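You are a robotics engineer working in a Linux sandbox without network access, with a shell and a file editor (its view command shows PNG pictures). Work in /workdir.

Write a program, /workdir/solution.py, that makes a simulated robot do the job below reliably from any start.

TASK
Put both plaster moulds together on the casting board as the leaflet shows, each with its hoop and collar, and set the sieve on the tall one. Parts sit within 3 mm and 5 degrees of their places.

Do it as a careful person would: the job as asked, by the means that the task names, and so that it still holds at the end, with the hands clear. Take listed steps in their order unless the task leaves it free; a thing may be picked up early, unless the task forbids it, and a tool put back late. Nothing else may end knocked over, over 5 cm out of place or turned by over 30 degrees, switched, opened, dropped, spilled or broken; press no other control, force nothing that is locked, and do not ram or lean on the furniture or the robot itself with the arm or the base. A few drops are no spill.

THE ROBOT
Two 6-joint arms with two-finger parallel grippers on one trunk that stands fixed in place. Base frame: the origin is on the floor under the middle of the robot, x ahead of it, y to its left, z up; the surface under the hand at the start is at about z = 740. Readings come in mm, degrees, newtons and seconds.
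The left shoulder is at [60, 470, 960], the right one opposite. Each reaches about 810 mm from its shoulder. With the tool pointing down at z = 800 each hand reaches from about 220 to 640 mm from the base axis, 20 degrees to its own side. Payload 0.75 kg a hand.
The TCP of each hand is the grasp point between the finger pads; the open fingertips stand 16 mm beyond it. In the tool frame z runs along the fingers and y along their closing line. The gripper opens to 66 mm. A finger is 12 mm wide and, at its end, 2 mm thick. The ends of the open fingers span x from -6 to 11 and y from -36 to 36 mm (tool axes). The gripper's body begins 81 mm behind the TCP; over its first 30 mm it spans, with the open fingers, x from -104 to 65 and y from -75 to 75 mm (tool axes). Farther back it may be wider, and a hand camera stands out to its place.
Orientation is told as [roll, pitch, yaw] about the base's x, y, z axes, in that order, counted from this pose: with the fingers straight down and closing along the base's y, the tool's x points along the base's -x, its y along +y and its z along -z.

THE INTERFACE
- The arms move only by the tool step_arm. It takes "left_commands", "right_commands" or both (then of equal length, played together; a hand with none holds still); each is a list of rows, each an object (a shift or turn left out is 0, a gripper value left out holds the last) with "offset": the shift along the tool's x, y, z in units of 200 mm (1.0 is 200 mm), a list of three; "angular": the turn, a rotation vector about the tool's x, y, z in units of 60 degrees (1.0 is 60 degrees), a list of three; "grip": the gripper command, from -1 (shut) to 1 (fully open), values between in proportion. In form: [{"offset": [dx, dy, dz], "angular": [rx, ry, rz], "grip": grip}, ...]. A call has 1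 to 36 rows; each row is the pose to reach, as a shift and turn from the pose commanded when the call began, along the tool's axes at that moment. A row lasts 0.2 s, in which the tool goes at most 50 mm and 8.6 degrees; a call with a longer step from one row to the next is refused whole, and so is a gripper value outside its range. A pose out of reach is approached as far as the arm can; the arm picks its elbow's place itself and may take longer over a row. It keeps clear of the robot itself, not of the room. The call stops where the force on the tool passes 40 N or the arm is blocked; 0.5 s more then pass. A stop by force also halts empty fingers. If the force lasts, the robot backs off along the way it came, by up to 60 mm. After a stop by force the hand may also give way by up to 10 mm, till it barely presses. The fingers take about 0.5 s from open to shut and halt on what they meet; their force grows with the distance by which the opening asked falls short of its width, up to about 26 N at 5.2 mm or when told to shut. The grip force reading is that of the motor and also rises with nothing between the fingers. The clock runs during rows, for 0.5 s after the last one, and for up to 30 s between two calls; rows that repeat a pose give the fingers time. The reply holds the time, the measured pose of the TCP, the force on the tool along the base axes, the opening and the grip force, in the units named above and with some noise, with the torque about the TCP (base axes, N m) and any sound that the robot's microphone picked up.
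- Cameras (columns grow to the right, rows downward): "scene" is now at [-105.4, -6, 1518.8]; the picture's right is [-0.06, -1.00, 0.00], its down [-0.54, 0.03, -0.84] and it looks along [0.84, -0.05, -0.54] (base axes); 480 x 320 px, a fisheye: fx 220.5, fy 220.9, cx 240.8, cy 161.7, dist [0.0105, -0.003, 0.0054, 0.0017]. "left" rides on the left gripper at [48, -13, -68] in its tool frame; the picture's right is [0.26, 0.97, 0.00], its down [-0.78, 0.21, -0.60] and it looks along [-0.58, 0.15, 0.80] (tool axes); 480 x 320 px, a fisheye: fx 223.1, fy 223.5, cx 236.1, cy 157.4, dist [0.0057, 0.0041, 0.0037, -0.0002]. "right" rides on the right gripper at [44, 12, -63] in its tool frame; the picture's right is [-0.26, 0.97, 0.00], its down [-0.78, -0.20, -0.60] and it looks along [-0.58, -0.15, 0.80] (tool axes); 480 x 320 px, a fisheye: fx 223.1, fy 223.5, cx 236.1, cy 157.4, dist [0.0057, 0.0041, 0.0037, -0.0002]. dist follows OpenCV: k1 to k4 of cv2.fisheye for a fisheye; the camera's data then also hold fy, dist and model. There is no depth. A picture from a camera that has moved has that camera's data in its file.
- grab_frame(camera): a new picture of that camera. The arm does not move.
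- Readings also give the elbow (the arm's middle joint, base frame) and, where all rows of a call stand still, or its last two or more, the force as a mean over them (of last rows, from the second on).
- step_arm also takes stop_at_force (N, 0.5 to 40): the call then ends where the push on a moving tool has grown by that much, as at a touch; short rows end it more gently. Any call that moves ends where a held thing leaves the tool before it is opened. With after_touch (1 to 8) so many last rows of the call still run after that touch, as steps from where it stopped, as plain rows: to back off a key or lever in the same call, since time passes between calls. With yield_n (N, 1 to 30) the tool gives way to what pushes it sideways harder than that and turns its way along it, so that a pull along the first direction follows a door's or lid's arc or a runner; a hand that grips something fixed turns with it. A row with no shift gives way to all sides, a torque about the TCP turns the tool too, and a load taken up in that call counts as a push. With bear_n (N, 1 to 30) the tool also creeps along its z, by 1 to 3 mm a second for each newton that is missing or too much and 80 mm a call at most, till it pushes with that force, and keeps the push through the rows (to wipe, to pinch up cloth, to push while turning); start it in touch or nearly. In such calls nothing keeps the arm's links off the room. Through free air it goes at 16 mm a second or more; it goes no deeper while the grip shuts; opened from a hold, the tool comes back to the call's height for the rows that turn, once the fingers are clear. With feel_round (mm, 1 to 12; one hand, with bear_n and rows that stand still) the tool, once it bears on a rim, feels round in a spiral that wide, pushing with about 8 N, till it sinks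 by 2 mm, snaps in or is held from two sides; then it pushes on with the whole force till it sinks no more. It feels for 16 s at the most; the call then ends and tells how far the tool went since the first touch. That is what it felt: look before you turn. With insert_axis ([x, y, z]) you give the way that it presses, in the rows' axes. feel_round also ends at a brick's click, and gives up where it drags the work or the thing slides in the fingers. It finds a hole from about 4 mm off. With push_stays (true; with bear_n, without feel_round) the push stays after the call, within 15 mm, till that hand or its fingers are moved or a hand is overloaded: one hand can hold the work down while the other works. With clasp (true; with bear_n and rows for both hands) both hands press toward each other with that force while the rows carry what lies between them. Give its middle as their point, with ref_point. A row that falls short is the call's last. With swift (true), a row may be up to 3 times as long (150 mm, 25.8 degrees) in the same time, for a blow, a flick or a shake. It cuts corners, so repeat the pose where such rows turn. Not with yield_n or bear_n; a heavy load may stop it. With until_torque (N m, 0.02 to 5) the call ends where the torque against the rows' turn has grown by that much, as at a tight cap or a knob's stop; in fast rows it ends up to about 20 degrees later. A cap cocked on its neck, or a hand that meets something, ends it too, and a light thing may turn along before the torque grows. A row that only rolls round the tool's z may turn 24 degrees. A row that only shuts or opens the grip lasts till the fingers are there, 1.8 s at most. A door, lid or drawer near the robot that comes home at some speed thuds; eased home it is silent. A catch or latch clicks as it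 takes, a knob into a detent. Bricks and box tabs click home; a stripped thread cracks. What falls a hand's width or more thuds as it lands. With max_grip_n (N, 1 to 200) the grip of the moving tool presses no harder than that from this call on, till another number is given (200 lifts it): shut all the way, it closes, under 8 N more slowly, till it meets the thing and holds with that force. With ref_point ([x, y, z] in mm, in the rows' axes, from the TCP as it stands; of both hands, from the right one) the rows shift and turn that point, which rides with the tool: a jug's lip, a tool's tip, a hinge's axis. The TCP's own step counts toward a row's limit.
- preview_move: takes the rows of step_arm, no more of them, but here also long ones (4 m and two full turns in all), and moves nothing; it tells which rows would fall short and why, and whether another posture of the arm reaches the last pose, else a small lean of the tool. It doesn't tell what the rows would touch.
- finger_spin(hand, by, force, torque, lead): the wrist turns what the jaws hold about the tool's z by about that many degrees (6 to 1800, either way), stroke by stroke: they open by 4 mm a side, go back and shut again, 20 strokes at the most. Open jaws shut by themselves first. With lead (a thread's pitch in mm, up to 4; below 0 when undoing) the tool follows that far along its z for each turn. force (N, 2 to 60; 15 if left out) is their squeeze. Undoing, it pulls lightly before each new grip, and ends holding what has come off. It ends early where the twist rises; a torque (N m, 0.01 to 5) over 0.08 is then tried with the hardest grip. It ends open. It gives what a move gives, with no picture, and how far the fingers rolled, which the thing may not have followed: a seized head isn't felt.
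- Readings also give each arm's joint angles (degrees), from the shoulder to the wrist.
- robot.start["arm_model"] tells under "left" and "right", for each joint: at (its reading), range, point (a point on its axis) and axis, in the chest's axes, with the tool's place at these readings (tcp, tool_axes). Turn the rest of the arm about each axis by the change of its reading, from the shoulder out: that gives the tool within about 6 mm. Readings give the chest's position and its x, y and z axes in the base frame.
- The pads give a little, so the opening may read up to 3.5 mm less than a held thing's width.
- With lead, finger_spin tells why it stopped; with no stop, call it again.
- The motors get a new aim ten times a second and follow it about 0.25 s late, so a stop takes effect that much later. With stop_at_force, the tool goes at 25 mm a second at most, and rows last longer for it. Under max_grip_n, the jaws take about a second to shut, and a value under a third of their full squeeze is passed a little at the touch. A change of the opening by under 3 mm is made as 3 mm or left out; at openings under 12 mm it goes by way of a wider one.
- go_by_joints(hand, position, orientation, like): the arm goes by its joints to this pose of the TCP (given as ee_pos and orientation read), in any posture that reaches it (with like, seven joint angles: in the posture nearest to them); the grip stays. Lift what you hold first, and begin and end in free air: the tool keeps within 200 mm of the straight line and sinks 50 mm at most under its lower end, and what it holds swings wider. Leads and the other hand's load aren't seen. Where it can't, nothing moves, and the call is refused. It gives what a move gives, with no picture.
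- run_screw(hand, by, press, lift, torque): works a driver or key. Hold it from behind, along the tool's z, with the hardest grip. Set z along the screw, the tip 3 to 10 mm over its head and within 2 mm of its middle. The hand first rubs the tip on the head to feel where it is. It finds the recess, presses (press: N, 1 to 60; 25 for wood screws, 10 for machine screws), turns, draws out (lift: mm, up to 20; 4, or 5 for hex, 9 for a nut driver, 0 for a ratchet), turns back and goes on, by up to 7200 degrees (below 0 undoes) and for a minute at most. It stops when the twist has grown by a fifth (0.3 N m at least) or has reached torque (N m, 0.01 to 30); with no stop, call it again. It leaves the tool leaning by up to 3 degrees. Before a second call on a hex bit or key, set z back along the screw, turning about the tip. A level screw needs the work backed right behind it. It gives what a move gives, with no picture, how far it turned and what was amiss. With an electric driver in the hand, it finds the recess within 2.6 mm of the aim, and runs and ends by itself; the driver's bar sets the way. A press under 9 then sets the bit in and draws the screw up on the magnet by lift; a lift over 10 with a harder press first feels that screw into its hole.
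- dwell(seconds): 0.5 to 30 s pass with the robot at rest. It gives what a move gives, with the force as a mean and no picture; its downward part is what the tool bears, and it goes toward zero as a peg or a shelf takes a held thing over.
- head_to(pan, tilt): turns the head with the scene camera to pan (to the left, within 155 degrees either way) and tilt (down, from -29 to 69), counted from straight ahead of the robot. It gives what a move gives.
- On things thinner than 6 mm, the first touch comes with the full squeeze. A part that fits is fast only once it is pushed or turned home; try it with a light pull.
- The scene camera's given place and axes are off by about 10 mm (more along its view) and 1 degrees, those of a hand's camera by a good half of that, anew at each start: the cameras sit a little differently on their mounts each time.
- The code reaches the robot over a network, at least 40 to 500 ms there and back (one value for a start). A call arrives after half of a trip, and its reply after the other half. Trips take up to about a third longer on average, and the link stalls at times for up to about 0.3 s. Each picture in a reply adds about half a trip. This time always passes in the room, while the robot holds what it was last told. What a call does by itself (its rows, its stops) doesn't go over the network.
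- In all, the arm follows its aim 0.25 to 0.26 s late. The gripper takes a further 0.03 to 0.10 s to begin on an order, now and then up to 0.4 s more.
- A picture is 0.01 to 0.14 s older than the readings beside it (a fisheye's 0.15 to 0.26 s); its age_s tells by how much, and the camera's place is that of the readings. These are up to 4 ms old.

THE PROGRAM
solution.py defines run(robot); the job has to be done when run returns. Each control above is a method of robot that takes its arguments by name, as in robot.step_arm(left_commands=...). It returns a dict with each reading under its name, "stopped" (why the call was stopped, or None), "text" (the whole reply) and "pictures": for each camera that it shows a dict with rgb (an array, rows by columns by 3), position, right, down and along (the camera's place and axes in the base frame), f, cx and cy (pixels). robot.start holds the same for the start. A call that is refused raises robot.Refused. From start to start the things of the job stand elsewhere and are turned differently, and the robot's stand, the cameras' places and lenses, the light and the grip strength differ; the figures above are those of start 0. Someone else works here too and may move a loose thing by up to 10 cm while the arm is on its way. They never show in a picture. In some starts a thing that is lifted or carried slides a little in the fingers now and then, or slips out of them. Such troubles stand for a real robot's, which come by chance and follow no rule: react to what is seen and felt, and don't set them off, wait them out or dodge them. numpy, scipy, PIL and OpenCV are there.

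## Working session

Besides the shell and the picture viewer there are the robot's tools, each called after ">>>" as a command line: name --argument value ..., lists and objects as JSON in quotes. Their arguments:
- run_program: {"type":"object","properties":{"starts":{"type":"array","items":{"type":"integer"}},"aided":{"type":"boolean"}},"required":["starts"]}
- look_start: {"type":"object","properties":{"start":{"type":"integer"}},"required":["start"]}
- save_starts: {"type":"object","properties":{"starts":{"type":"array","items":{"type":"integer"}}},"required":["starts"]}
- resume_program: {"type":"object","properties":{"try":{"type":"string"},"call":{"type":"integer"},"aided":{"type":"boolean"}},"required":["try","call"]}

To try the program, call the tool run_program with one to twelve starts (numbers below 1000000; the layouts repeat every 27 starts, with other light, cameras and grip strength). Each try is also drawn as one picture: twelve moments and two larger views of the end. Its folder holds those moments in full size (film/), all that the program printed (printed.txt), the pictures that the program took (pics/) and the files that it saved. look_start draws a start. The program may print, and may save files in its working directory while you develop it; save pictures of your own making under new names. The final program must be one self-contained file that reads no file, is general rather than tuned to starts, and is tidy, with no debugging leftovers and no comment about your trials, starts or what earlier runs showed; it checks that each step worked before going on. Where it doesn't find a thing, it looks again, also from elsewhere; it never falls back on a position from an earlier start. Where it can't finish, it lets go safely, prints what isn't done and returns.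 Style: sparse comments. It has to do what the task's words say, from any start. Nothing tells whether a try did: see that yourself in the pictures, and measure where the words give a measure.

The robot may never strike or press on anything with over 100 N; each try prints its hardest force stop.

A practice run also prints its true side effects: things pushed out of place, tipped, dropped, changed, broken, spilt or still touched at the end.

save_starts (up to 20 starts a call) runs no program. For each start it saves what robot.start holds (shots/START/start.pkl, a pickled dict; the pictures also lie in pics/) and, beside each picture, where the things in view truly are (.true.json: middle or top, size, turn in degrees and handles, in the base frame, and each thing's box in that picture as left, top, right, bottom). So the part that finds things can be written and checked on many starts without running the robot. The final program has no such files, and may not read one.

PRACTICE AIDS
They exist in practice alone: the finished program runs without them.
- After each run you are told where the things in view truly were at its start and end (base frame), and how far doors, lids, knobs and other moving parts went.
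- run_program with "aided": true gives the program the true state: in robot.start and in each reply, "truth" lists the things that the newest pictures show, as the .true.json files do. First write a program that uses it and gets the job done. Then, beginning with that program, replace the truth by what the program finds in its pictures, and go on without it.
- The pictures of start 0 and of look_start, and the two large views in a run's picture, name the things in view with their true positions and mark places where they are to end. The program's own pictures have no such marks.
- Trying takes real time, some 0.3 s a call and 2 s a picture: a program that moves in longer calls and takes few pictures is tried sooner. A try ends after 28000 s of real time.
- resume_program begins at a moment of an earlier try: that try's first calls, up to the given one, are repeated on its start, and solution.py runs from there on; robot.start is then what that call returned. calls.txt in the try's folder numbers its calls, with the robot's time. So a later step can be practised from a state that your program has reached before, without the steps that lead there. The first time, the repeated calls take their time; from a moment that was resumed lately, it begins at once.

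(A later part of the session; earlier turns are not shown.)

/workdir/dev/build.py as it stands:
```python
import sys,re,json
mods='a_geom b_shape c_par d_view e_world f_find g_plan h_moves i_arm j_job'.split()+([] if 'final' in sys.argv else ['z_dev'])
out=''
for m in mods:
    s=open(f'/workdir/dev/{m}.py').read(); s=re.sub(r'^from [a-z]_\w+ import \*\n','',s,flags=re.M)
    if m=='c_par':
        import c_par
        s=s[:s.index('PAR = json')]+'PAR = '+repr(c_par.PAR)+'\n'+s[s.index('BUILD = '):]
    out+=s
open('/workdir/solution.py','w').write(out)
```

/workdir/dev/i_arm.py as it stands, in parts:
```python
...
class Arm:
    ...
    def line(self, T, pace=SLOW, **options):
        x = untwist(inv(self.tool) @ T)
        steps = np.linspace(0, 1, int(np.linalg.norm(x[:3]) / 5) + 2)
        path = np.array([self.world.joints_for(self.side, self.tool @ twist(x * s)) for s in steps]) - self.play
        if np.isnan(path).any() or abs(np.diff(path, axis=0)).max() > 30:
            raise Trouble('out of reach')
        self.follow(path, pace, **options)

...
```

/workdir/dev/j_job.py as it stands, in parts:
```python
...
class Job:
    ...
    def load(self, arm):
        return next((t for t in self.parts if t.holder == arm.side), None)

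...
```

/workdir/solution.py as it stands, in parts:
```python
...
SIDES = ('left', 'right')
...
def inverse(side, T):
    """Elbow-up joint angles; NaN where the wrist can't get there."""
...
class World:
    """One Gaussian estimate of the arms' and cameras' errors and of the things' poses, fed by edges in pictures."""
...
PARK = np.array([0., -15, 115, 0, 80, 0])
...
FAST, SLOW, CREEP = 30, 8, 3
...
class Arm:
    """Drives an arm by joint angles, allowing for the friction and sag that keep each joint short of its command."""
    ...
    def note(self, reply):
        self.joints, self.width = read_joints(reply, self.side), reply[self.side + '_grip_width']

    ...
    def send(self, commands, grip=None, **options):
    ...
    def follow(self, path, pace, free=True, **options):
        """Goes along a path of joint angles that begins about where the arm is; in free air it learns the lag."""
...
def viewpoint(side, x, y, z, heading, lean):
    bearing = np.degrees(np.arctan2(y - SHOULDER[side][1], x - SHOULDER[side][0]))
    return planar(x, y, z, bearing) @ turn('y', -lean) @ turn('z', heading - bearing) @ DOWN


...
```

>>> run_program --starts '[19]' --aided true

```text
start 19: the program ran to its end; ended at 214 s after 82 calls; force stops 0; side effects: none; picture: runs/013_start19/film.png
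truly, at the start (base frame, mm): vase mould foot middle [575.0, 240.0, 756.0], turned -82.0 degrees; vase mould quarter middle [350.0, 411.0, 790.0], turned 99.0 degrees; vase mould quarter middle [313.0, 305.0, 790.0], turned 119.0 degrees; vase mould quarter middle [295.0, 87.0, 790.0], turned 120.0 degrees; vase mould quarter middle [306.0, -109.0, 790.0], turned 47.0 degrees; red hoop middle [604.0, 423.0, 748.0], turned -65.0 degrees; vase mould collar middle [403.0, 201.0, 755.0], turned 93.0 degrees; yellow slip sieve middle [686.0, -467.0, 757.0], turned 40.0 degrees; egg cup mould foot middle [597.0, -300.0, 756.0], turned -80.0 degrees; egg cup mould half middle [317.0, -13.0, 770.0], turned -59.0 degrees; egg cup mould half middle [311.0, -299.0, 770.0], turned -85.0 degrees; blue hoop middle [425.0, -421.0, 748.0], turned -133.0 degrees; egg cup mould collar middle [326.0, -198.0, 752.0], turned 95.0 degrees
truly, at the end (base frame, mm): vase mould foot middle [573.0, 217.0, 756.0], turned -82.0 degrees; vase mould quarter middle [350.0, 411.0, 790.0], turned 99.0 degrees; vase mould quarter middle [313.0, 305.0, 790.0], turned 119.0 degrees; vase mould quarter middle [295.0, 87.0, 790.0], turned 120.0 degrees; vase mould quarter middle [306.0, -109.0, 790.0], turned 47.0 degrees; red hoop middle [604.0, 423.0, 748.0], turned -65.0 degrees; vase mould collar middle [403.0, 201.0, 755.0], turned 93.0 degrees; yellow slip sieve middle [686.0, -467.0, 757.0], turned 40.0 degrees; egg cup mould foot middle [597.0, -300.0, 756.0], turned -80.0 degrees; egg cup mould half middle [317.0, -13.0, 770.0], turned -59.0 degrees; egg cup mould half middle [311.0, -299.0, 770.0], turned -85.0 degrees; blue hoop middle [425.0, -421.0, 748.0], turned -133.0 degrees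; egg cup mould collar middle [326.0, -198.0, 752.0], turned 95.0 degrees; leaflet middle [793.0, 39.0, 873.0], turned -88.0 degrees; feldspar jar middle [905.0, 410.0, 800.0], turned -104.0 degrees
hand-nominal [-0.9  0.1 -1.  -0.2 -0.7 -0.1]
[81 211s]    follow 14 dq [ 0.01 -0.89 -0.11  0.3   0.97 -0.43] err [-0.01  0.1   0.1  -0.05 -0.26 -0.01] miss [-0.  -0.   1.3]
[82 214s] TEXT step_arm stopped in row 8 (left hand): the held thing left the tool; the commanded pose is now the measured one ["left joints allow a turn about the tool's z of: [120.0, -220.0]", 'stopped in row 8 (left hand): the held thing left the tool; the commanded pose is now the measured one']
[82 214s] Traceback (most recent call last):
  File "solution.py", line 1369, in run
    try: _run(Rec(robot))
         ~~~~^^^^^^^^^^^^
  File "solution.py", line 1307, in run
    Job(robot).run()
    ~~~~~~~~~~~~~~^^
  File "solution.py", line 1301, in run
    self.fill(place)
    ~~~~~~~~~^^^^^^^
  File "solution.py", line 1295, in fill
    self.put(move, lambda: place.goals(world)[k], place.entry, -.8 * (move.thing.shape.span < 3))
    ~~~~~~~~^^^^^^^^^^^^^^^^^^^^^^^^^^^^^^^^^^^^^^^^^^^^^^^^^^^^^^^^^^^^^^^^^^^^^^^^^^^^^^^^^^^^^
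  File "solution.py", line 1335, in <lambda>
    old = getattr(cls, name); setattr(cls, name, lambda self, *a, **k: f(old, self, *a, **k))
                                                                       ~^^^^^^^^^^^^^^^^^^^^
  File "solution.py", line 1361, in _
    old(job, move, goal, *a, **k); t = move.thing; x = truth_of(t, t.pose)
    ~~~^^^^^^^^^^^^^^^^^^^^^^^^^^
  File "solution.py", line 1263, in put
    self.travel(arm, hand(entry + 6))
    ~~~~~~~~~~~^^^^^^^^^^^^^^^^^^^^^^
  File "solution.py", line 1217, in travel
    arm.follow(leg, FAST if len(leg) == 3 else 14)
    ~~~~~~~~~~^^^^^^^^^^^^^^^^^^^^^^^^^^^^^^^^^^^^
  File "solution.py", line 1335, in <lambda>
    old = getattr(cls, name); setattr(cls, name, lambda self, *a, **k: f(old, self, *a, **k))
                                                                       ~^^^^^^^^^^^^^^^^^^^^
  File "solution.py", line 1350, in _
    q0 = arm.joints; old(arm, path, pace, *a, **k); T = arm.world.tool(arm.side, path[-1] + arm.play)
                     ~~~^^^^^^^^^^^^^^^^^^^^^^^^^^
  File "solution.py", line 1073, in follow
    self.send(commands, **options)
    ~~~~~~~~~^^^^^^^^^^^^^^^^^^^^^
  File "solution.py", line 1058, in send
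    raise Trouble(f"the {self.side} arm was stopped ({reply['stopped'] or 'short of its aim'})")
<run_path>.Trouble: the left arm was stopped (stopped in row 8 (left hand): the held thing left the tool; the commanded pose is now the measured one)

[82 214s] end real 135
```

```bash
cd /workdir/runs/013_start19; head -50 printed.txt | cut -c1-230; ls; python3 - <<'E'
import cv2,numpy as np,glob
ims=[cv2.imread(f) for f in sorted(glob.glob('v*.jpg'))]
cv2.imwrite('/workdir/tmp/a.png',np.vstack([np.hstack(ims[:2]),np.hstack([ims[2],cv2.resize(cv2.imread(sorted(glob.glob('film/*'))[-1]),(960,640))])]))
E
```

```text
[59 146s] survey real 98 board [475.4 -49.  740.   -0.    0.   -0.2] [('vfoot', np.float64(0.74)), ('efoot', np.float64(0.75)), ('half', np.float64(0.87)), ('half', np.float64(0.82)), ('quarter', np.float64(0.81)), ('quarter', np.
[59 146s] [-1.3  0.   0.   3.6 -1.3 -3.6  0.4 -0.5 11.7 -0.   0.3 -0.2 -2.9 -0.8 -1. ]
[59 146s] [-0.9 -0.3  0.3  2.5  0.7 -0.4 -0.1  3.6  1.1  0.2  0.3  0.1  2.8  0.7 -0.3]
[59 146s] PICK vfoot left at [576.1 240.6 755.9] lean 20 w 43.5 cost 4.0 to [475.6  21.  755. ] real 102
[60 180s]    follow 30 dq [-14.21  59.25 -46.73 -21.61 -23.64  60.64] err [-0.01  0.04 -0.1   0.12  0.02  0.11] miss [-0.4 -0.1 -0.1]
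[63 184s] look1 vf:0.74 vc:0.65 play [-0.02 -0.01 -0.01  0.02 -0.   -0.  ]
[65 188s]    follow 30 dq [  0.3    5.56   5.43  -3.29 -10.09   4.93] err [ 0.15 -0.16  0.09  0.08  0.04  0.32] miss [-0.3 -1.5 -0.9]
[66 190s]    follow 14 dq [-2.92  5.6  -8.33  1.53  1.77 -4.73] err [ 0.05  0.01 -0.    0.08  0.33 -0.14] miss [ 0.9 -0.7  0.3]
[68 192s] look2 vf:0.64 play [-0.01  0.05 -0.02  0.04 -0.02  0.01]
[68 192s]   settle [ 0.4 -0.4  0.7 -0.2 -0.3  0. ] -> [ 0.4 -0.4  0.7 -0.2 -0.3  0. ] 0
[69 195s]    follow 8 dq [-0.6   2.91 -1.51 -0.51 -1.77  0.16] err [-0.01 -0.02 -0.11  0.33  0.56 -0.64] miss [ 1.2 -0.6 -0.2]
[70 196s]    follow 3 dq [ 0.    0.    0.   -0.2  -0.36  0.48] err [-0.02  0.13 -0.   -0.54 -0.23  0.19] miss [-0.1  1.4  0.7]
[71 197s]    follow 3 dq [ 0.    0.    0.    0.57  0.09 -0.18] err [ 0.01  0.01  0.01 -0.05  0.21  0.28] miss [ 0.8 -0.1  0.3]
[72 198s]    follow 3 dq [ 0.    0.    0.    0.   -0.23 -0.23] err [-0.02  0.03 -0.04  0.26 -0.38 -0.02] miss [-1.4 -0.3  0.1]
[73 200s]    follow 3 dq [ 0.    0.    0.   -0.17  0.4  -0.07] err [-0.    0.03 -0.06  0.08 -0.25  0.1 ] miss [-1.1  0.  -0.1]
[74 201s]    follow 3 dq [ 0.    0.    0.   -0.03  0.32 -0.14] err [ 0.01  0.02 -0.01 -0.04 -0.29  0.13] miss [-1.   0.1 -0.1]
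[75 202s]    follow 3 dq [ 0.    0.    0.    0.    0.29 -0.1 ] err [-0.03  0.02  0.12 -0.15 -0.3   0.11] miss [-0.1  0.5  0.5]
[75 202s]   settle [ 1.2 -0.6 -1.2 -0.2 -0.5 -0.3] -> [-0.1  0.5  0.7 -0.1  0.  -0. ] 6
[78 207s]    follow 8 dq [ 0.   -1.93 -0.15  0.64  1.96 -0.94] err [ 0.05  0.68  0.08  0.07  0.33 -0.08] miss [ 3.3 -1.5  7.3]
[80 209s] look3 vf*:0.50 play [0.01 0.01 0.01 0.01 0.   0.  ]
[80 209s]      moved vfoot [-0.3  0.4  0.1 -0.2  0.2  0.1]
[80 209s]   width 43.2 inhand-nominal [-0.9  0.1 -1.  -0.2 -0.7 -0.1]
[81 211s]    follow 14 dq [ 0.01 -0.89 -0.11  0.3   0.97 -0.43] err [-0.01  0.1   0.1  -0.05 -0.26 -0.01] miss [-0.  -0.   1.3]
[82 214s] TEXT step_arm stopped in row 8 (left hand): the held thing left the tool; the commanded pose is now the measured one ["left joints allow a turn about the tool's z of: [120.0, -220.0]", 'stopped in row 8 (left hand): the 
[82 214s] Traceback (most recent call last):
  File "solution.py", line 1369, in run
    try: _run(Rec(robot))
         ~~~~^^^^^^^^^^^^
  File "solution.py", line 1307, in run
    Job(robot).run()
    ~~~~~~~~~~~~~~^^
  File "solution.py", line 1301, in run
    self.fill(place)
    ~~~~~~~~~^^^^^^^
  File "solution.py", line 1295, in fill
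    self.put(move, lambda: place.goals(world)[k], place.entry, -.8 * (move.thing.shape.span < 3))
    ~~~~~~~~^^^^^^^^^^^^^^^^^^^^^^^^^^^^^^^^^^^^^^^^^^^^^^^^^^^^^^^^^^^^^^^^^^^^^^^^^^^^^^^^^^^^^
  File "solution.py", line 1335, in <lambda>
    old = getattr(cls, name); setattr(cls, name, lambda self, *a, **k: f(old, self, *a, **k))
                                                                       ~^^^^^^^^^^^^^^^^^^^^
  File "solution.py", line 1361, in _
    old(job, move, goal, *a, **k); t = move.thing; x = truth_of(t, t.pose)
    ~~~^^^^^^^^^^^^^^^^^^^^^^^^^^
  File "solution.py", line 1263, in put
    self.travel(arm, hand(entry + 6))
    ~~~~~~~~~~~^^^^^^^^^^^^^^^^^^^^^^
  File "solution.py", line 1217, in travel
    arm.follow(leg, FAST if len(leg) == 3 else 14)
    ~~~~~~~~~~^^^^^^^^^^^^^^^^^^^^^^^^^^^^^^^^^^^^
  File "solution.py", line 1335, in <lambda>
calls.txt
film
film.png
log.pkl
pics
printed.txt
solution.py
v001.jpg
v002.jpg
v003.jpg
```

View /workdir/tmp/a.png

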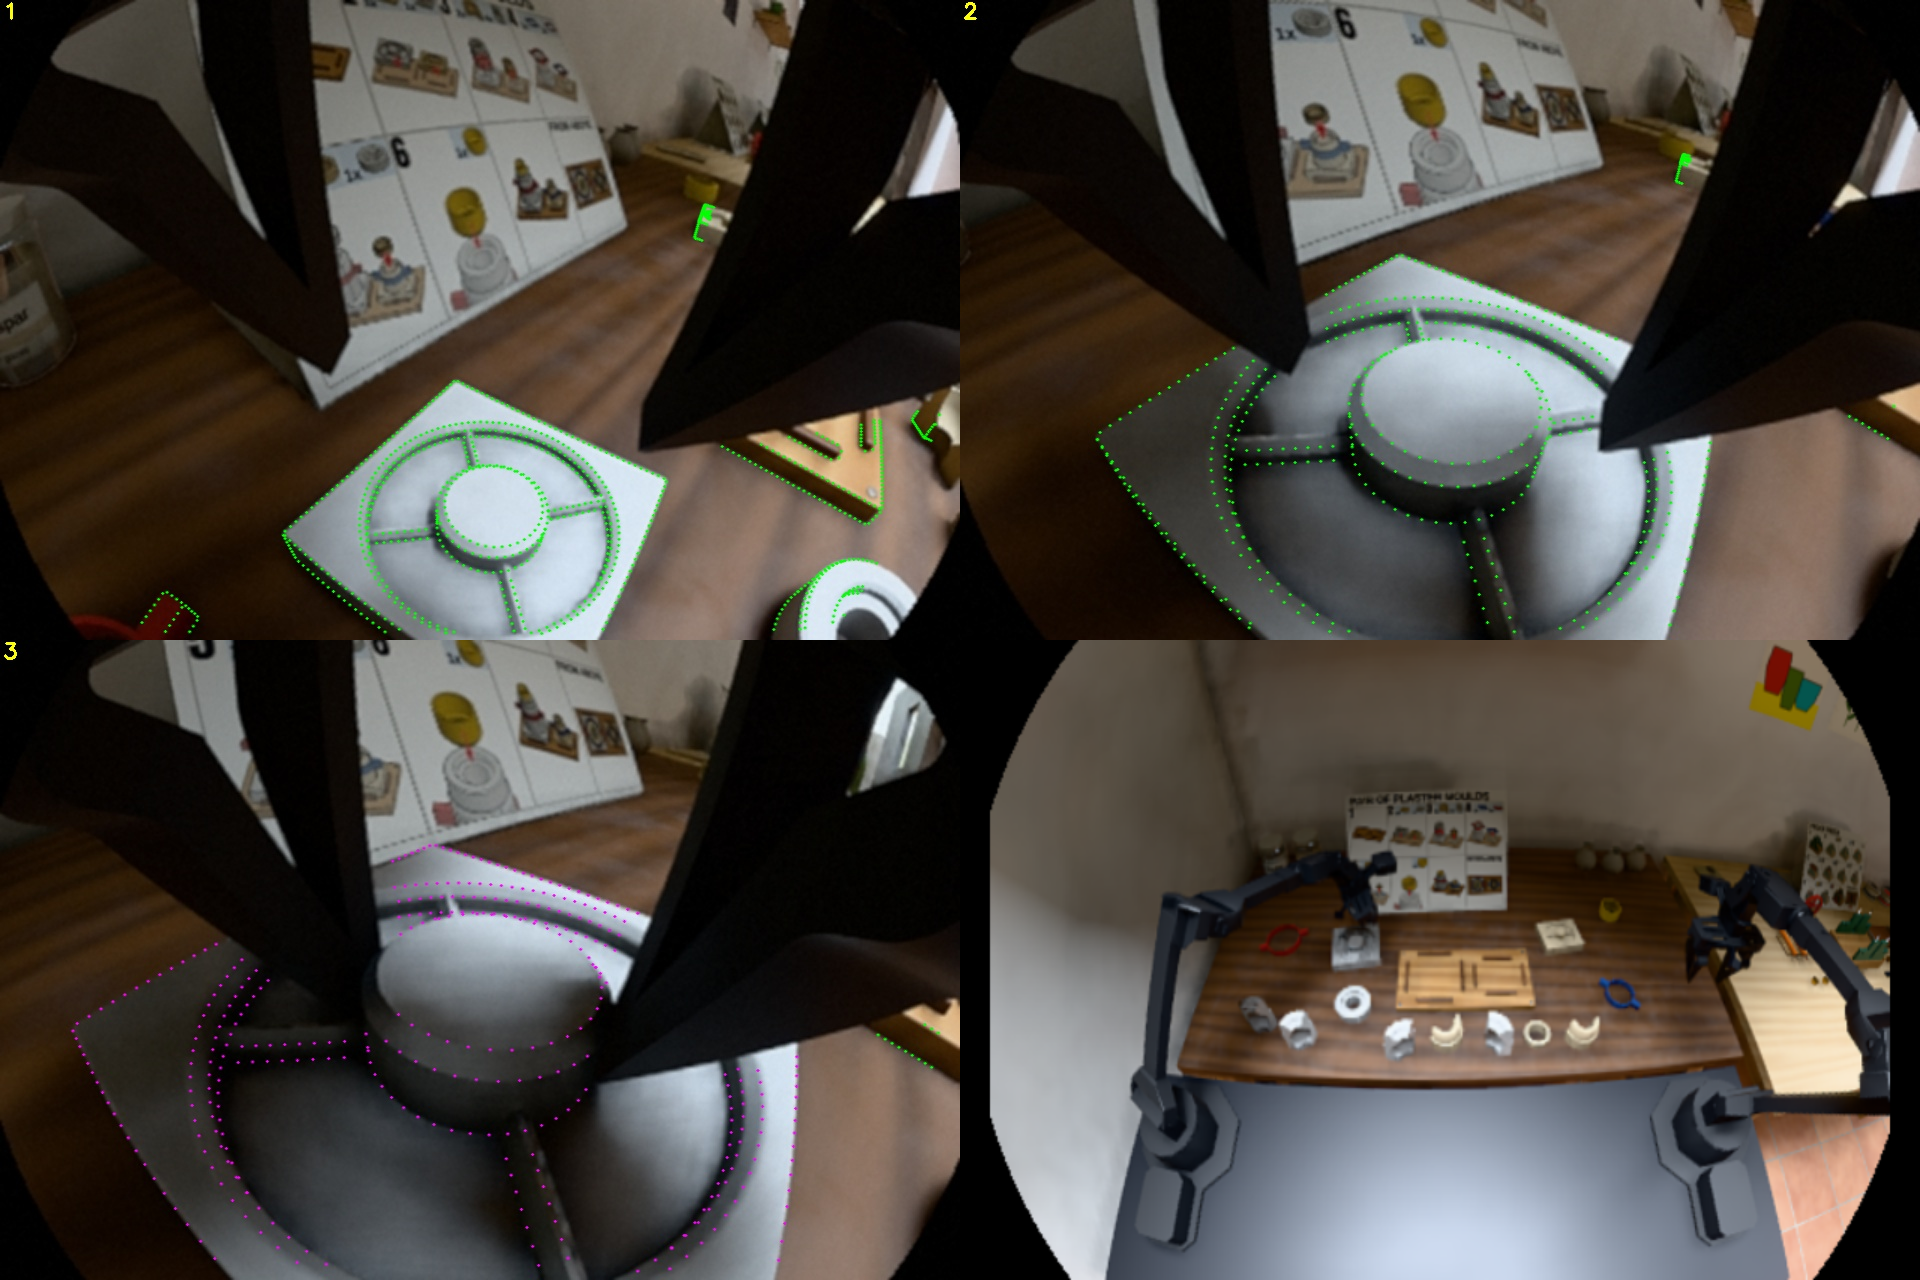

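```bash
cd /workdir/dev; cat > t24.py <<'E'
from z_dev import *
import sys
D=pickle.load(open(sys.argv[1],'rb'))
for i,(n,kw,r) in list(enumerate(D['log']))[int(sys.argv[2]):int(sys.argv[3])]:
    h=sys.argv[4]
    if n!='grab_frame': print(i+1,n,len(kw.get(h+'_commands',[])),r['time'],r[h+'_ee_pos'],r[h+'_wrist_force'],r[h+'_moment'],r[h+'_grip_width'],r[h+'_finger_force'])
E
python3 t24.py ../runs/013_start19/log.pkl 68 99 left; python3 - <<'E'
import pickle,numpy as np
D=pickle.load(open('../runs/013_start19/log.pkl','rb'))
n,kw,r=D['log'][-1]; print(r['text']); print(np.array([np.r_[np.array(x['offset'])*200,np.array(x['angular'])*60] for x in kw['left_commands']]).round(1))
E
```

```text
69 step_arm 7 194.6 [576.4, 247.8, 779.6] [-9.5, 3.5, 3.5] [0.07, 0.22, -0.1] 60.0 0.0
70 step_arm 3 195.9 [577.8, 245.9, 779.3] [-4.8, 2.0, 2.6] [0.04, 0.25, -0.1] 60.0 0.0
71 step_arm 3 197.2 [576.8, 247.3, 778.5] [-5.3, 1.5, 2.0] [-0.05, 0.08, 0.0] 60.0 0.1
72 step_arm 3 198.5 [579.0, 247.6, 778.5] [-8.0, 2.3, 2.3] [0.0, 0.09, -0.04] 60.0 0.0
73 step_arm 3 199.8 [578.7, 247.3, 778.5] [-6.7, 2.3, 1.8] [0.07, -0.26, 0.04] 60.0 0.0
74 step_arm 3 201.1 [578.6, 247.2, 778.4] [1.7, -1.1, 1.9] [0.07, 0.06, -0.05] 60.0 0.1
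75 step_arm 3 202.3 [577.7, 246.8, 777.7] [4.5, -1.5, 0.5] [0.04, -0.12, 0.03] 60.0 0.2
76 step_arm 2 203.7 [576.9, 247.3, 777.2] [-3.4, 1.2, 1.2] [-0.07, -0.24, 0.11] 43.9 0.1
77 step_arm 2 204.9 [576.8, 247.3, 777.2] [-5.3, 1.5, 0.1] [0.0, -0.52, 0.11] 43.2 30.0
78 step_arm 7 207.0 [573.2, 248.5, 788.0] [5.2, -2.1, -8.0] [-0.04, -0.2, 0.09] 43.2 29.8
79 dwell 0 208.7 [573.6, 248.4, 788.9] [5.0, -1.2, -7.7] [-0.1, -0.19, 0.12] 43.2 29.8
81 step_arm 5 210.9 [573.5, 248.5, 796.1] [6.7, -1.8, -9.3] [-0.08, -0.21, 0.09] 43.2 30.0
82 step_arm 18 213.7 [572.1, 163.4, 846.7] [6.3, -1.7, 0.6] [0.12, 0.21, -0.07] 0.0 21.3
time: 213.7
left_ee_pos: [572.1, 163.4, 846.7]
left_orientation: [-0.5, -23.4, -68.2]
left_wrist_force: [6.3, -1.7, 0.6]
left_moment: [0.12, 0.21, -0.07]
left_grip_width: 0.0
left_finger_force: 21.3
left_joint angles: [25.6, 45.0, 0.0, 64.5, 19.6, 54.8, -51.9]
left_elbow: [289.1, 360.0, 1130.0]
right_ee_pos: [273.9, -469.0, 1004.1]
right_orientation: [-0.1, -0.1, -0.1]
right_wrist_force: [1.2, 0.1, 0.6]
right_moment: [0.0, 0.08, 0.02]
right_grip_width: 66.0
right_finger_force: 0.1
right_joint angles: [0.3, -26.8, 0.0, 126.6, -0.1, 80.2, 0.4]
right_elbow: [-22.1, -470.0, 1255.1]
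left joints allow a turn about the tool's z of: [120.0, -220.0]
chest position: [-0.1, 0.1, 960.1]
chest axes: [[1.0, 0.0, 0.0], [0.0, 1.0, 0.0], [0.0, 0.0, 1.0]]
head pan, tilt: [0.1, 50.1]
stopped in row 8 (left hand): the held thing left the tool; the commanded pose is now the measured one
[[-4.000e-01 -3.000e-01  4.000e-01 -0.000e+00 -0.000e+00  0.000e+00]
 [-2.200e+00 -9.000e-01 -0.000e+00 -1.000e-01 -1.000e-01  1.000e-01]
 [-5.700e+00 -2.000e+00 -7.000e-01 -1.000e-01 -2.000e-01  3.000e-01]
 [-1.270e+01 -4.300e+00 -2.200e+00 -2.000e-01 -4.000e-01  6.000e-01]
 [-2.680e+01 -9.200e+00 -5.200e+00 -3.000e-01 -9.000e-01  1.300e+00]
 [-3.630e+01 -2.340e+01  1.530e+01  1.400e+00  3.000e-01  1.700e+00]
 [-6.130e+01 -3.450e+01  9.500e+00  1.100e+00 -5.000e-01  2.900e+00]
 [-8.550e+01 -4.690e+01  3.200e+00  8.000e-01 -1.400e+00  4.100e+00]
 [-1.088e+02 -6.050e+01 -3.800e+00  6.000e-01 -2.400e+00  5.100e+00]
 [-1.215e+02 -7.920e+01  1.070e+01  1.700e+00 -1.500e+00  5.700e+00]
 [-1.319e+02 -9.920e+01  2.680e+01  2.900e+00 -5.000e-01  6.300e+00]
 [-1.410e+02 -1.201e+02  4.260e+01  3.900e+00  6.000e-01  6.800e+00]
 [-1.467e+02 -1.355e+02  5.350e+01  4.600e+00  1.400e+00  7.200e+00]
 [-1.497e+02 -1.447e+02  5.980e+01  5.000e+00  1.900e+00  7.400e+00]
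 [-1.513e+02 -1.501e+02  6.350e+01  5.200e+00  2.200e+00  7.600e+00]
 [-1.522e+02 -1.534e+02  6.560e+01  5.300e+00  2.300e+00  7.600e+00]
 [-1.528e+02 -1.553e+02  6.680e+01  5.400e+00  2.400e+00  7.700e+00]
 [-1.531e+02 -1.564e+02  6.750e+01  5.400e+00  2.500e+00  7.700e+00]]
```

```bash
cd /workdir/dev; cat > ex7.py <<'E'
def run(robot):
    w=World(['board']); A={h:Arm(robot,w,h) for h in SIDES}; out=[]
    for a in A.values(): a.follow([a.joints,PARK],FAST)
    a=A['left']; q0=inverse('left',viewpoint('left',500,100,900,-60,20))
    a.follow([a.joints,q0],FAST)
    def go(tag,rows):
        a.send(rows); out.append((tag,np.array(rows),a.joints.copy()))
    c=a.command.copy()
    for step,n in ((.1,22),(.3,12),(.8,6)):
        for s in (1,-1,1):
            for i in range(n):
                c=c+s*step*np.array([1,2,1,1,1,1]); go(f'stair{step} {s}',[c])
    rng=np.random.default_rng(0)
    for name,prof in (('one',[1]),('lin3',[1/3,2/3,1]),('ease',[.3,.6,.8,.92,1]),('slow',np.linspace(.1,1,10))):
        for i in range(16):
            d=rng.uniform(1,3,6)*rng.choice([-1,1],6)*[.6,1,.7,1,1,1]; d[1]+=np.sign(d[1])*1; d=np.where(abs(c+d-q0)>5,-d,d)
            go(name,[c+d*p for p in prof]); c=c+d
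    for i in range(16):
        d=rng.uniform(-.6,.6,6); c=c+d
        go('dither',[c+s*np.array([.6,0,1,1,1,1]) for s in (1,-.8,.65,-.5,.4,-.3,.2,-.1,0)])
    pickle.dump(out,open('id.pkl','wb'))
E
python3 build.py; cat ex7.py >> ../solution.py
```

```text
(no output)
```

>>> run_program --starts '[19,3]' --aided true

```text
start 19: the program crashed; ended at 114 s after 110 calls; force stops 1, the hardest at 40 N; side effects: none; picture: runs/014_start19/film.png
truly, at the start (base frame, mm): vase mould foot middle [575.0, 240.0, 756.0], turned -82.0 degrees; vase mould quarter middle [350.0, 411.0, 790.0], turned 99.0 degrees; vase mould quarter middle [313.0, 305.0, 790.0], turned 119.0 degrees; vase mould quarter middle [295.0, 87.0, 790.0], turned 120.0 degrees; vase mould quarter middle [306.0, -109.0, 790.0], turned 47.0 degrees; red hoop middle [604.0, 423.0, 748.0], turned -65.0 degrees; vase mould collar middle [403.0, 201.0, 755.0], turned 93.0 degrees; yellow slip sieve middle [686.0, -467.0, 757.0], turned 40.0 degrees; egg cup mould foot middle [597.0, -300.0, 756.0], turned -80.0 degrees; egg cup mould half middle [317.0, -13.0, 770.0], turned -59.0 degrees; egg cup mould half middle [311.0, -299.0, 770.0], turned -85.0 degrees; blue hoop middle [425.0, -421.0, 748.0], turned -133.0 degrees; egg cup mould collar middle [326.0, -198.0, 752.0], turned 95.0 degrees
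truly, at the end (base frame, mm): vase mould foot middle [575.0, 240.0, 756.0], turned -82.0 degrees; vase mould quarter middle [350.0, 411.0, 790.0], turned 99.0 degrees; vase mould quarter middle [313.0, 305.0, 790.0], turned 119.0 degrees; vase mould quarter middle [295.0, 87.0, 790.0], turned 120.0 degrees; vase mould quarter middle [306.0, -109.0, 790.0], turned 47.0 degrees; red hoop middle [604.0, 423.0, 748.0], turned -65.0 degrees; vase mould collar middle [398.0, 206.0, 755.0], turned 96.0 degrees; yellow slip sieve middle [686.0, -467.0, 757.0], turned 40.0 degrees; egg cup mould foot middle [597.0, -300.0, 756.0], turned -80.0 degrees; egg cup mould half middle [317.0, -13.0, 770.0], turned -59.0 degrees; egg cup mould half middle [311.0, -299.0, 770.0], turned -85.0 degrees; blue hoop middle [425.0, -421.0, 748.0], turned -133.0 degrees; egg cup mould collar middle [326.0, -198.0, 752.0], turned 95.0 degrees; leaflet middle [793.0, 39.0, 873.0], turned -88.0 degrees
Traceback (most recent call last):
  File "solution.py", line 1383, in run
    c=c+s*step*np.array([1,2,1,1,1,1]); go(f'stair{step} {s}',[c])
                                        ~~^^^^^^^^^^^^^^^^^^^^^^^^
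  File "solution.py", line 1378, in go
    a.send(rows); out.append((tag,np.array(rows),a.joints.copy()))
    ~~~~~~^^^^^^
  File "solution.py", line 1058, in send
    raise Trouble(f"the {self.side} arm was stopped ({reply['stopped'] or 'short of its aim'})")
<run_path>.Trouble: the left arm was stopped (stopped in row 1 (left hand): the force on the tool passed its limit at 40 N (the readings are from after the stop); the commanded pose is now the measured one)

start 3: the program crashed; ended at 113 s after 110 calls; force stops 1, the hardest at 43 N; side effects: mould vase foot is still touched; picture: runs/014_start3/film.png
truly, at the start (base frame, mm): vase mould foot middle [566.0, 210.0, 756.0], turned -97.0 degrees; vase mould quarter middle [305.0, 254.0, 790.0], turned 161.0 degrees; vase mould quarter middle [360.0, 359.0, 790.0], turned -105.0 degrees; vase mould quarter middle [300.0, -28.0, 790.0], turned -26.0 degrees; vase mould quarter middle [381.0, 96.0, 790.0], turned -92.0 degrees; red hoop middle [656.0, 412.0, 748.0], turned 43.0 degrees; vase mould collar middle [426.0, 242.0, 755.0], turned 170.0 degrees; yellow slip sieve middle [384.0, -322.0, 757.0], turned -141.0 degrees; egg cup mould foot middle [522.0, -288.0, 756.0], turned -147.0 degrees; egg cup mould half middle [305.0, -251.0, 770.0], turned -90.0 degrees; egg cup mould half middle [300.0, -440.0, 770.0], turned 148.0 degrees; blue hoop middle [526.0, -478.0, 748.0], turned 3.0 degrees; egg cup mould collar middle [649.0, -457.0, 752.0], turned -172.0 degrees
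truly, at the end (base frame, mm): vase mould foot middle [565.0, 213.0, 756.0], turned -97.0 degrees; vase mould quarter middle [305.0, 254.0, 790.0], turned 161.0 degrees; vase mould quarter middle [360.0, 359.0, 790.0], turned -105.0 degrees; vase mould quarter middle [300.0, -28.0, 790.0], turned -26.0 degrees; vase mould quarter middle [381.0, 96.0, 790.0], turned -92.0 degrees; red hoop middle [656.0, 412.0, 748.0], turned 43.0 degrees; vase mould collar middle [426.0, 242.0, 755.0], turned 170.0 degrees; yellow slip sieve middle [384.0, -322.0, 757.0], turned -141.0 degrees; egg cup mould foot middle [522.0, -288.0, 756.0], turned -147.0 degrees; egg cup mould half middle [305.0, -251.0, 770.0], turned -90.0 degrees; egg cup mould half middle [300.0, -440.0, 770.0], turned 148.0 degrees; blue hoop middle [526.0, -478.0, 748.0], turned 3.0 degrees; egg cup mould collar middle [649.0, -457.0, 752.0], turned -172.0 degrees; leaflet middle [766.0, -119.0, 873.0], turned -86.0 degrees
Traceback (most recent call last):
  File "solution.py", line 1383, in run
    c=c+s*step*np.array([1,2,1,1,1,1]); go(f'stair{step} {s}',[c])
                                        ~~^^^^^^^^^^^^^^^^^^^^^^^^
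  File "solution.py", line 1378, in go
    a.send(rows); out.append((tag,np.array(rows),a.joints.copy()))
    ~~~~~~^^^^^^
  File "solution.py", line 1058, in send
    raise Trouble(f"the {self.side} arm was stopped ({reply['stopped'] or 'short of its aim'})")
<run_path>.Trouble: the left arm was stopped (stopped in row 1 (left hand): the force on the tool passed its limit at 43 N (the readings are from after the stop); the commanded pose is now the measured one)
```

```bash
cd /workdir/dev; sed -i "s/viewpoint('left',500,100,900,-60,20)/viewpoint('left',500,100,950,-60,20)/; s/for s in (1,-1,1):/for s in (-1,1):/" ex7.py; python3 build.py; cat ex7.py >> ../solution.py; head -12 ex7.py
```

```text
def run(robot):
    w=World(['board']); A={h:Arm(robot,w,h) for h in SIDES}; out=[]
    for a in A.values(): a.follow([a.joints,PARK],FAST)
    a=A['left']; q0=inverse('left',viewpoint('left',500,100,950,-60,20))
    a.follow([a.joints,q0],FAST)
    def go(tag,rows):
        a.send(rows); out.append((tag,np.array(rows),a.joints.copy()))
    c=a.command.copy()
    for step,n in ((.1,22),(.3,12),(.8,6)):
        for s in (-1,1):
            for i in range(n):
                c=c+s*step*np.array([1,2,1,1,1,1]); go(f'stair{step} {s}',[c])
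```

>>> run_program --starts '[19,3]' --aided true

```text
start 19: the program ran to its end; ended at 237 s after 165 calls; force stops 0; side effects: none; picture: runs/015_start19/film.png
truly, at the start (base frame, mm): vase mould foot middle [575.0, 240.0, 756.0], turned -82.0 degrees; vase mould quarter middle [350.0, 411.0, 790.0], turned 99.0 degrees; vase mould quarter middle [313.0, 305.0, 790.0], turned 119.0 degrees; vase mould quarter middle [295.0, 87.0, 790.0], turned 120.0 degrees; vase mould quarter middle [306.0, -109.0, 790.0], turned 47.0 degrees; red hoop middle [604.0, 423.0, 748.0], turned -65.0 degrees; vase mould collar middle [403.0, 201.0, 755.0], turned 93.0 degrees; yellow slip sieve middle [686.0, -467.0, 757.0], turned 40.0 degrees; egg cup mould foot middle [597.0, -300.0, 756.0], turned -80.0 degrees; egg cup mould half middle [317.0, -13.0, 770.0], turned -59.0 degrees; egg cup mould half middle [311.0, -299.0, 770.0], turned -85.0 degrees; blue hoop middle [425.0, -421.0, 748.0], turned -133.0 degrees; egg cup mould collar middle [326.0, -198.0, 752.0], turned 95.0 degrees
truly, at the end (base frame, mm): vase mould foot middle [575.0, 240.0, 756.0], turned -82.0 degrees; vase mould quarter middle [350.0, 411.0, 790.0], turned 99.0 degrees; vase mould quarter middle [313.0, 305.0, 790.0], turned 119.0 degrees; vase mould quarter middle [295.0, 87.0, 790.0], turned 120.0 degrees; vase mould quarter middle [306.0, -109.0, 790.0], turned 47.0 degrees; red hoop middle [604.0, 423.0, 748.0], turned -65.0 degrees; vase mould collar middle [403.0, 201.0, 755.0], turned 93.0 degrees; yellow slip sieve middle [686.0, -467.0, 757.0], turned 40.0 degrees; egg cup mould foot middle [597.0, -300.0, 756.0], turned -80.0 degrees; egg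 cup mould half middle [317.0, -13.0, 770.0], turned -59.0 degrees; egg cup mould half middle [311.0, -299.0, 770.0], turned -85.0 degrees; blue hoop middle [425.0, -421.0, 748.0], turned -133.0 degrees; egg cup mould collar middle [326.0, -198.0, 752.0], turned 95.0 degrees; leaflet middle [793.0, 39.0, 873.0], turned -88.0 degrees

start 3: the program ran to its end; ended at 238 s after 165 calls; force stops 0; side effects: none; picture: runs/015_start3/film.png
truly, at the start (base frame, mm): vase mould foot middle [566.0, 210.0, 756.0], turned -97.0 degrees; vase mould quarter middle [305.0, 254.0, 790.0], turned 161.0 degrees; vase mould quarter middle [360.0, 359.0, 790.0], turned -105.0 degrees; vase mould quarter middle [300.0, -28.0, 790.0], turned -26.0 degrees; vase mould quarter middle [381.0, 96.0, 790.0], turned -92.0 degrees; red hoop middle [656.0, 412.0, 748.0], turned 43.0 degrees; vase mould collar middle [426.0, 242.0, 755.0], turned 170.0 degrees; yellow slip sieve middle [384.0, -322.0, 757.0], turned -141.0 degrees; egg cup mould foot middle [522.0, -288.0, 756.0], turned -147.0 degrees; egg cup mould half middle [305.0, -251.0, 770.0], turned -90.0 degrees; egg cup mould half middle [300.0, -440.0, 770.0], turned 148.0 degrees; blue hoop middle [526.0, -478.0, 748.0], turned 3.0 degrees; egg cup mould collar middle [649.0, -457.0, 752.0], turned -172.0 degrees
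truly, at the end (base frame, mm): vase mould foot middle [566.0, 210.0, 756.0], turned -97.0 degrees; vase mould quarter middle [305.0, 254.0, 790.0], turned 161.0 degrees; vase mould quarter middle [360.0, 359.0, 790.0], turned -105.0 degrees; vase mould quarter middle [300.0, -28.0, 790.0], turned -26.0 degrees; vase mould quarter middle [381.0, 96.0, 790.0], turned -92.0 degrees; red hoop middle [656.0, 412.0, 748.0], turned 43.0 degrees; vase mould collar middle [426.0, 242.0, 755.0], turned 170.0 degrees; yellow slip sieve middle [384.0, -322.0, 757.0], turned -141.0 degrees; egg cup mould foot middle [522.0, -288.0, 756.0], turned -147.0 degrees; egg cup mould half middle [305.0, -251.0, 770.0], turned -90.0 degrees; egg cup mould half middle [300.0, -440.0, 770.0], turned 148.0 degrees; blue hoop middle [526.0, -478.0, 748.0], turned 3.0 degrees; egg cup mould collar middle [649.0, -457.0, 752.0], turned -172.0 degrees; leaflet middle [766.0, -119.0, 873.0], turned -86.0 degrees
```

```bash
cd /workdir/dev
cat > t25.py <<'E'
import pickle,numpy as np,cv2
np.set_printoptions(suppress=True,linewidth=220,precision=2)
rows=[]
for run in ('015_start19','015_start3'):
    D=pickle.load(open(f'../runs/{run}/id.pkl','rb'))
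    C=np.array([d[1][-1] for d in D]); R=np.array([d[2] for d in D]); tags=[d[0] for d in D]; ims=[]
    for j in range(6):
        im=np.full((300,300,3),255,np.uint8); e=(R-C)[:80,j]; sc=35 if j==1 else 120
        cv2.line(im,(0,170),(300,170),(200,200,200))
        for k in (-1,-.5,.5,1): cv2.line(im,(0,int(170-k*sc)),(300,int(170-k*sc)),(230,230,230))
        cv2.polylines(im,[np.c_[np.arange(80)*3.7,170-e*sc].astype(np.int32)],False,(255,0,0),1,cv2.LINE_AA)
        cv2.putText(im,f'J{j+1}',(3,14),0,.5,(0,0,0)); ims.append(im)
    rows.append(np.hstack(ims))
    for name in ('one','lin3','ease','slow'):
        I=[i for i,t in enumerate(tags) if t==name]; E=(R-C)[I]; S=np.sign(C[I]-C[np.array(I)-1])
        print(run,name,*[f'| {np.mean(E[S[:,j]>0,j]):5.2f}±{np.std(E[S[:,j]>0,j]):.2f} {np.mean(E[S[:,j]<0,j]):5.2f}±{np.std(E[S[:,j]<0,j]):.2f}' for j in range(6)])
    I=[i for i,t in enumerate(tags) if t=='dither']; print('dither',(R-C)[I].mean(0),(R-C)[I].std(0))
cv2.imwrite('../tmp/a.png',np.vstack(rows))
E
python3 t25.py
```

```text
015_start19 one | -0.20±0.09  0.16±0.07 |  0.49±0.14  2.94±0.23 | -0.29±0.36  0.57±0.14 | -0.24±0.12  0.29±0.09 | -0.11±0.26  0.48±0.20 | -0.16±0.17  0.20±0.19
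015_start19 lin3 | -0.14±0.09  0.13±0.08 |  0.38±0.24  2.95±0.14 | -0.26±0.23  0.82±0.33 | -0.23±0.15  0.18±0.14 | -0.21±0.31  0.40±0.12 | -0.11±0.21  0.27±0.18
015_start19 ease | -0.19±0.08  0.11±0.06 |  0.47±0.09  2.82±0.10 | -0.11±0.17  0.72±0.19 | -0.16±0.17  0.22±0.11 | -0.09±0.16  0.22±0.10 | -0.19±0.17  0.19±0.23
015_start19 slow | -0.21±0.07  0.10±0.07 |  0.51±0.20  2.86±0.17 | -0.13±0.21  0.55±0.15 | -0.10±0.17  0.23±0.10 | -0.07±0.15  0.29±0.22 | -0.12±0.13  0.17±0.18
dither [-0.04  1.88  0.32  0.04  0.1   0.03] [0.06 0.41 0.15 0.08 0.21 0.11]
015_start3 one | -0.18±0.12  0.01±0.07 |  0.29±0.22  2.88±0.29 |  0.32±0.46  0.71±0.37 | -0.17±0.18  0.33±0.15 | -0.27±0.32  0.06±0.32 | -0.47±0.20  0.16±0.20
015_start3 lin3 | -0.19±0.10  0.06±0.05 |  0.43±0.28  2.97±0.26 | -0.02±0.40  0.57±0.39 | -0.12±0.14  0.30±0.13 | -0.14±0.22  0.41±0.31 | -0.22±0.16  0.10±0.10
015_start3 ease | -0.10±0.09  0.04±0.05 |  0.35±0.12  2.72±0.15 |  0.16±0.27  0.85±0.24 |  0.00±0.09  0.21±0.14 | -0.11±0.26  0.19±0.11 | -0.22±0.18  0.14±0.16
015_start3 slow | -0.13±0.07  0.12±0.07 |  0.24±0.27  2.67±0.12 |  0.15±0.16  1.07±0.19 | -0.06±0.16  0.21±0.14 | -0.27±0.15 -0.04±0.13 | -0.09±0.18  0.12±0.15
dither [ 0.01  1.61  0.66 -0.01 -0.05  0.06] [0.07 0.42 0.18 0.12 0.2  0.14]
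```

View /workdir/tmp/a.png

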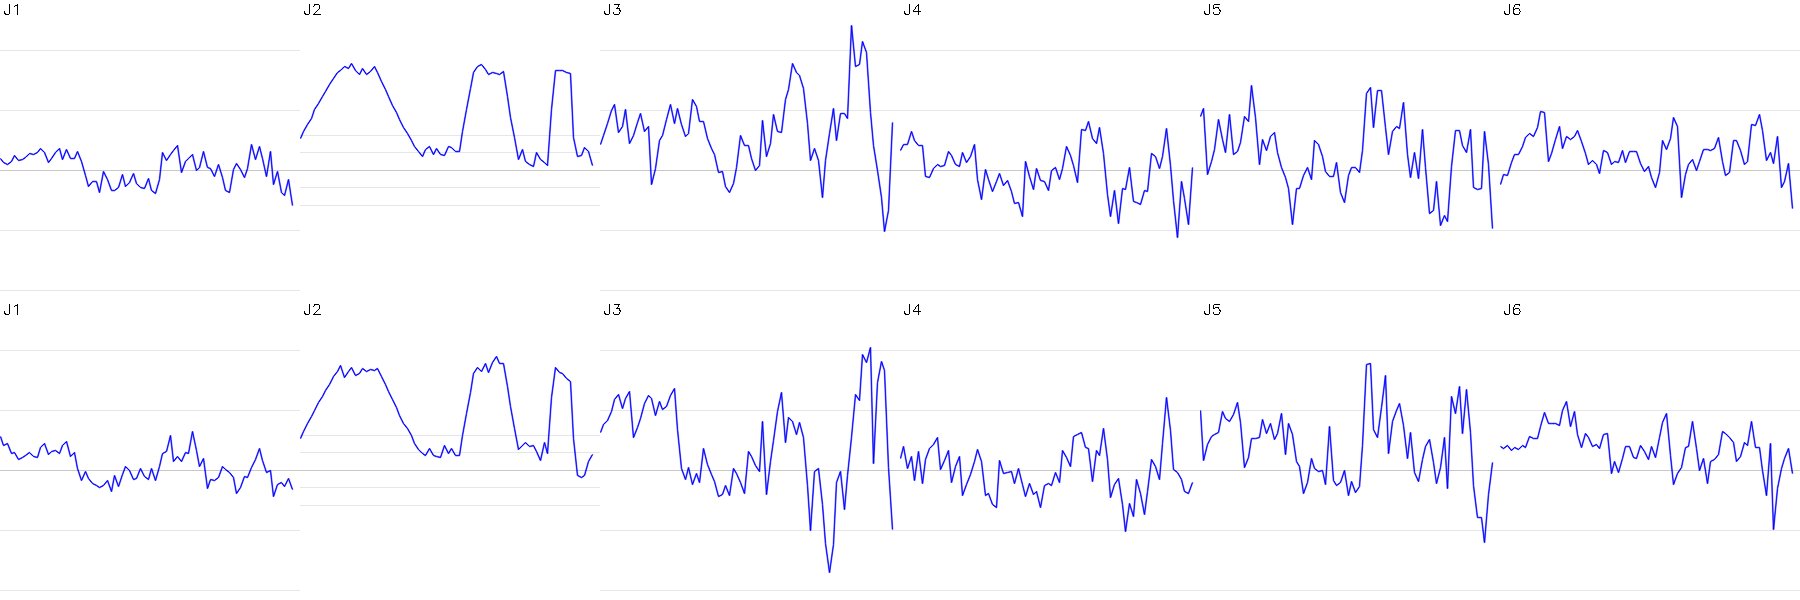

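```bash
cd /workdir/dev; cat > ex8.py <<'E'
def run(robot):
    w=World(['board']); A={h:Arm(robot,w,h) for h in SIDES}; out=[]
    for a in A.values(): a.follow([a.joints,PARK],FAST)
    a=A['left']; q0=inverse('left',viewpoint('left',500,100,950,-60,20))
    a.follow([a.joints,q0],FAST); c=a.command.copy()
    def go(tag,rows,**k):
        a.send(rows,**k); out.append((tag,np.array(rows),a.joints.copy()))
    def dw(t):
        a.note(robot.dwell(seconds=t)); out.append(('dwell',np.array([c]),a.joints.copy()))
    for i in range(6): dw(.5)
    for i in range(8): go('still',[c])
    for i in range(4): go('still5',[c]*5)
    for i in range(8):
        c=c+[0,0,0,0,.15,0]; go('j5',[c]); dw(.5)
    for i in range(8):
        c=c+[0,0,0,0,.15,0]; go('j5hold',[c]*5); dw(.5)
    for i in range(8):
        c=c+[0,0,0,0,.15,0]; go('j5force',[c],stop_at_force=30)
    for i in range(8):
        c=c+[0,0,-.5,0,0,0]; go('j3',[c]); dw(.5)
    for t,r,j in out: print(t,np.array2string(j-r[-1],precision=2),np.array2string(j-q0,precision=2))
E
python3 build.py; cat ex8.py >> ../solution.py
```

```text
(no output)
```

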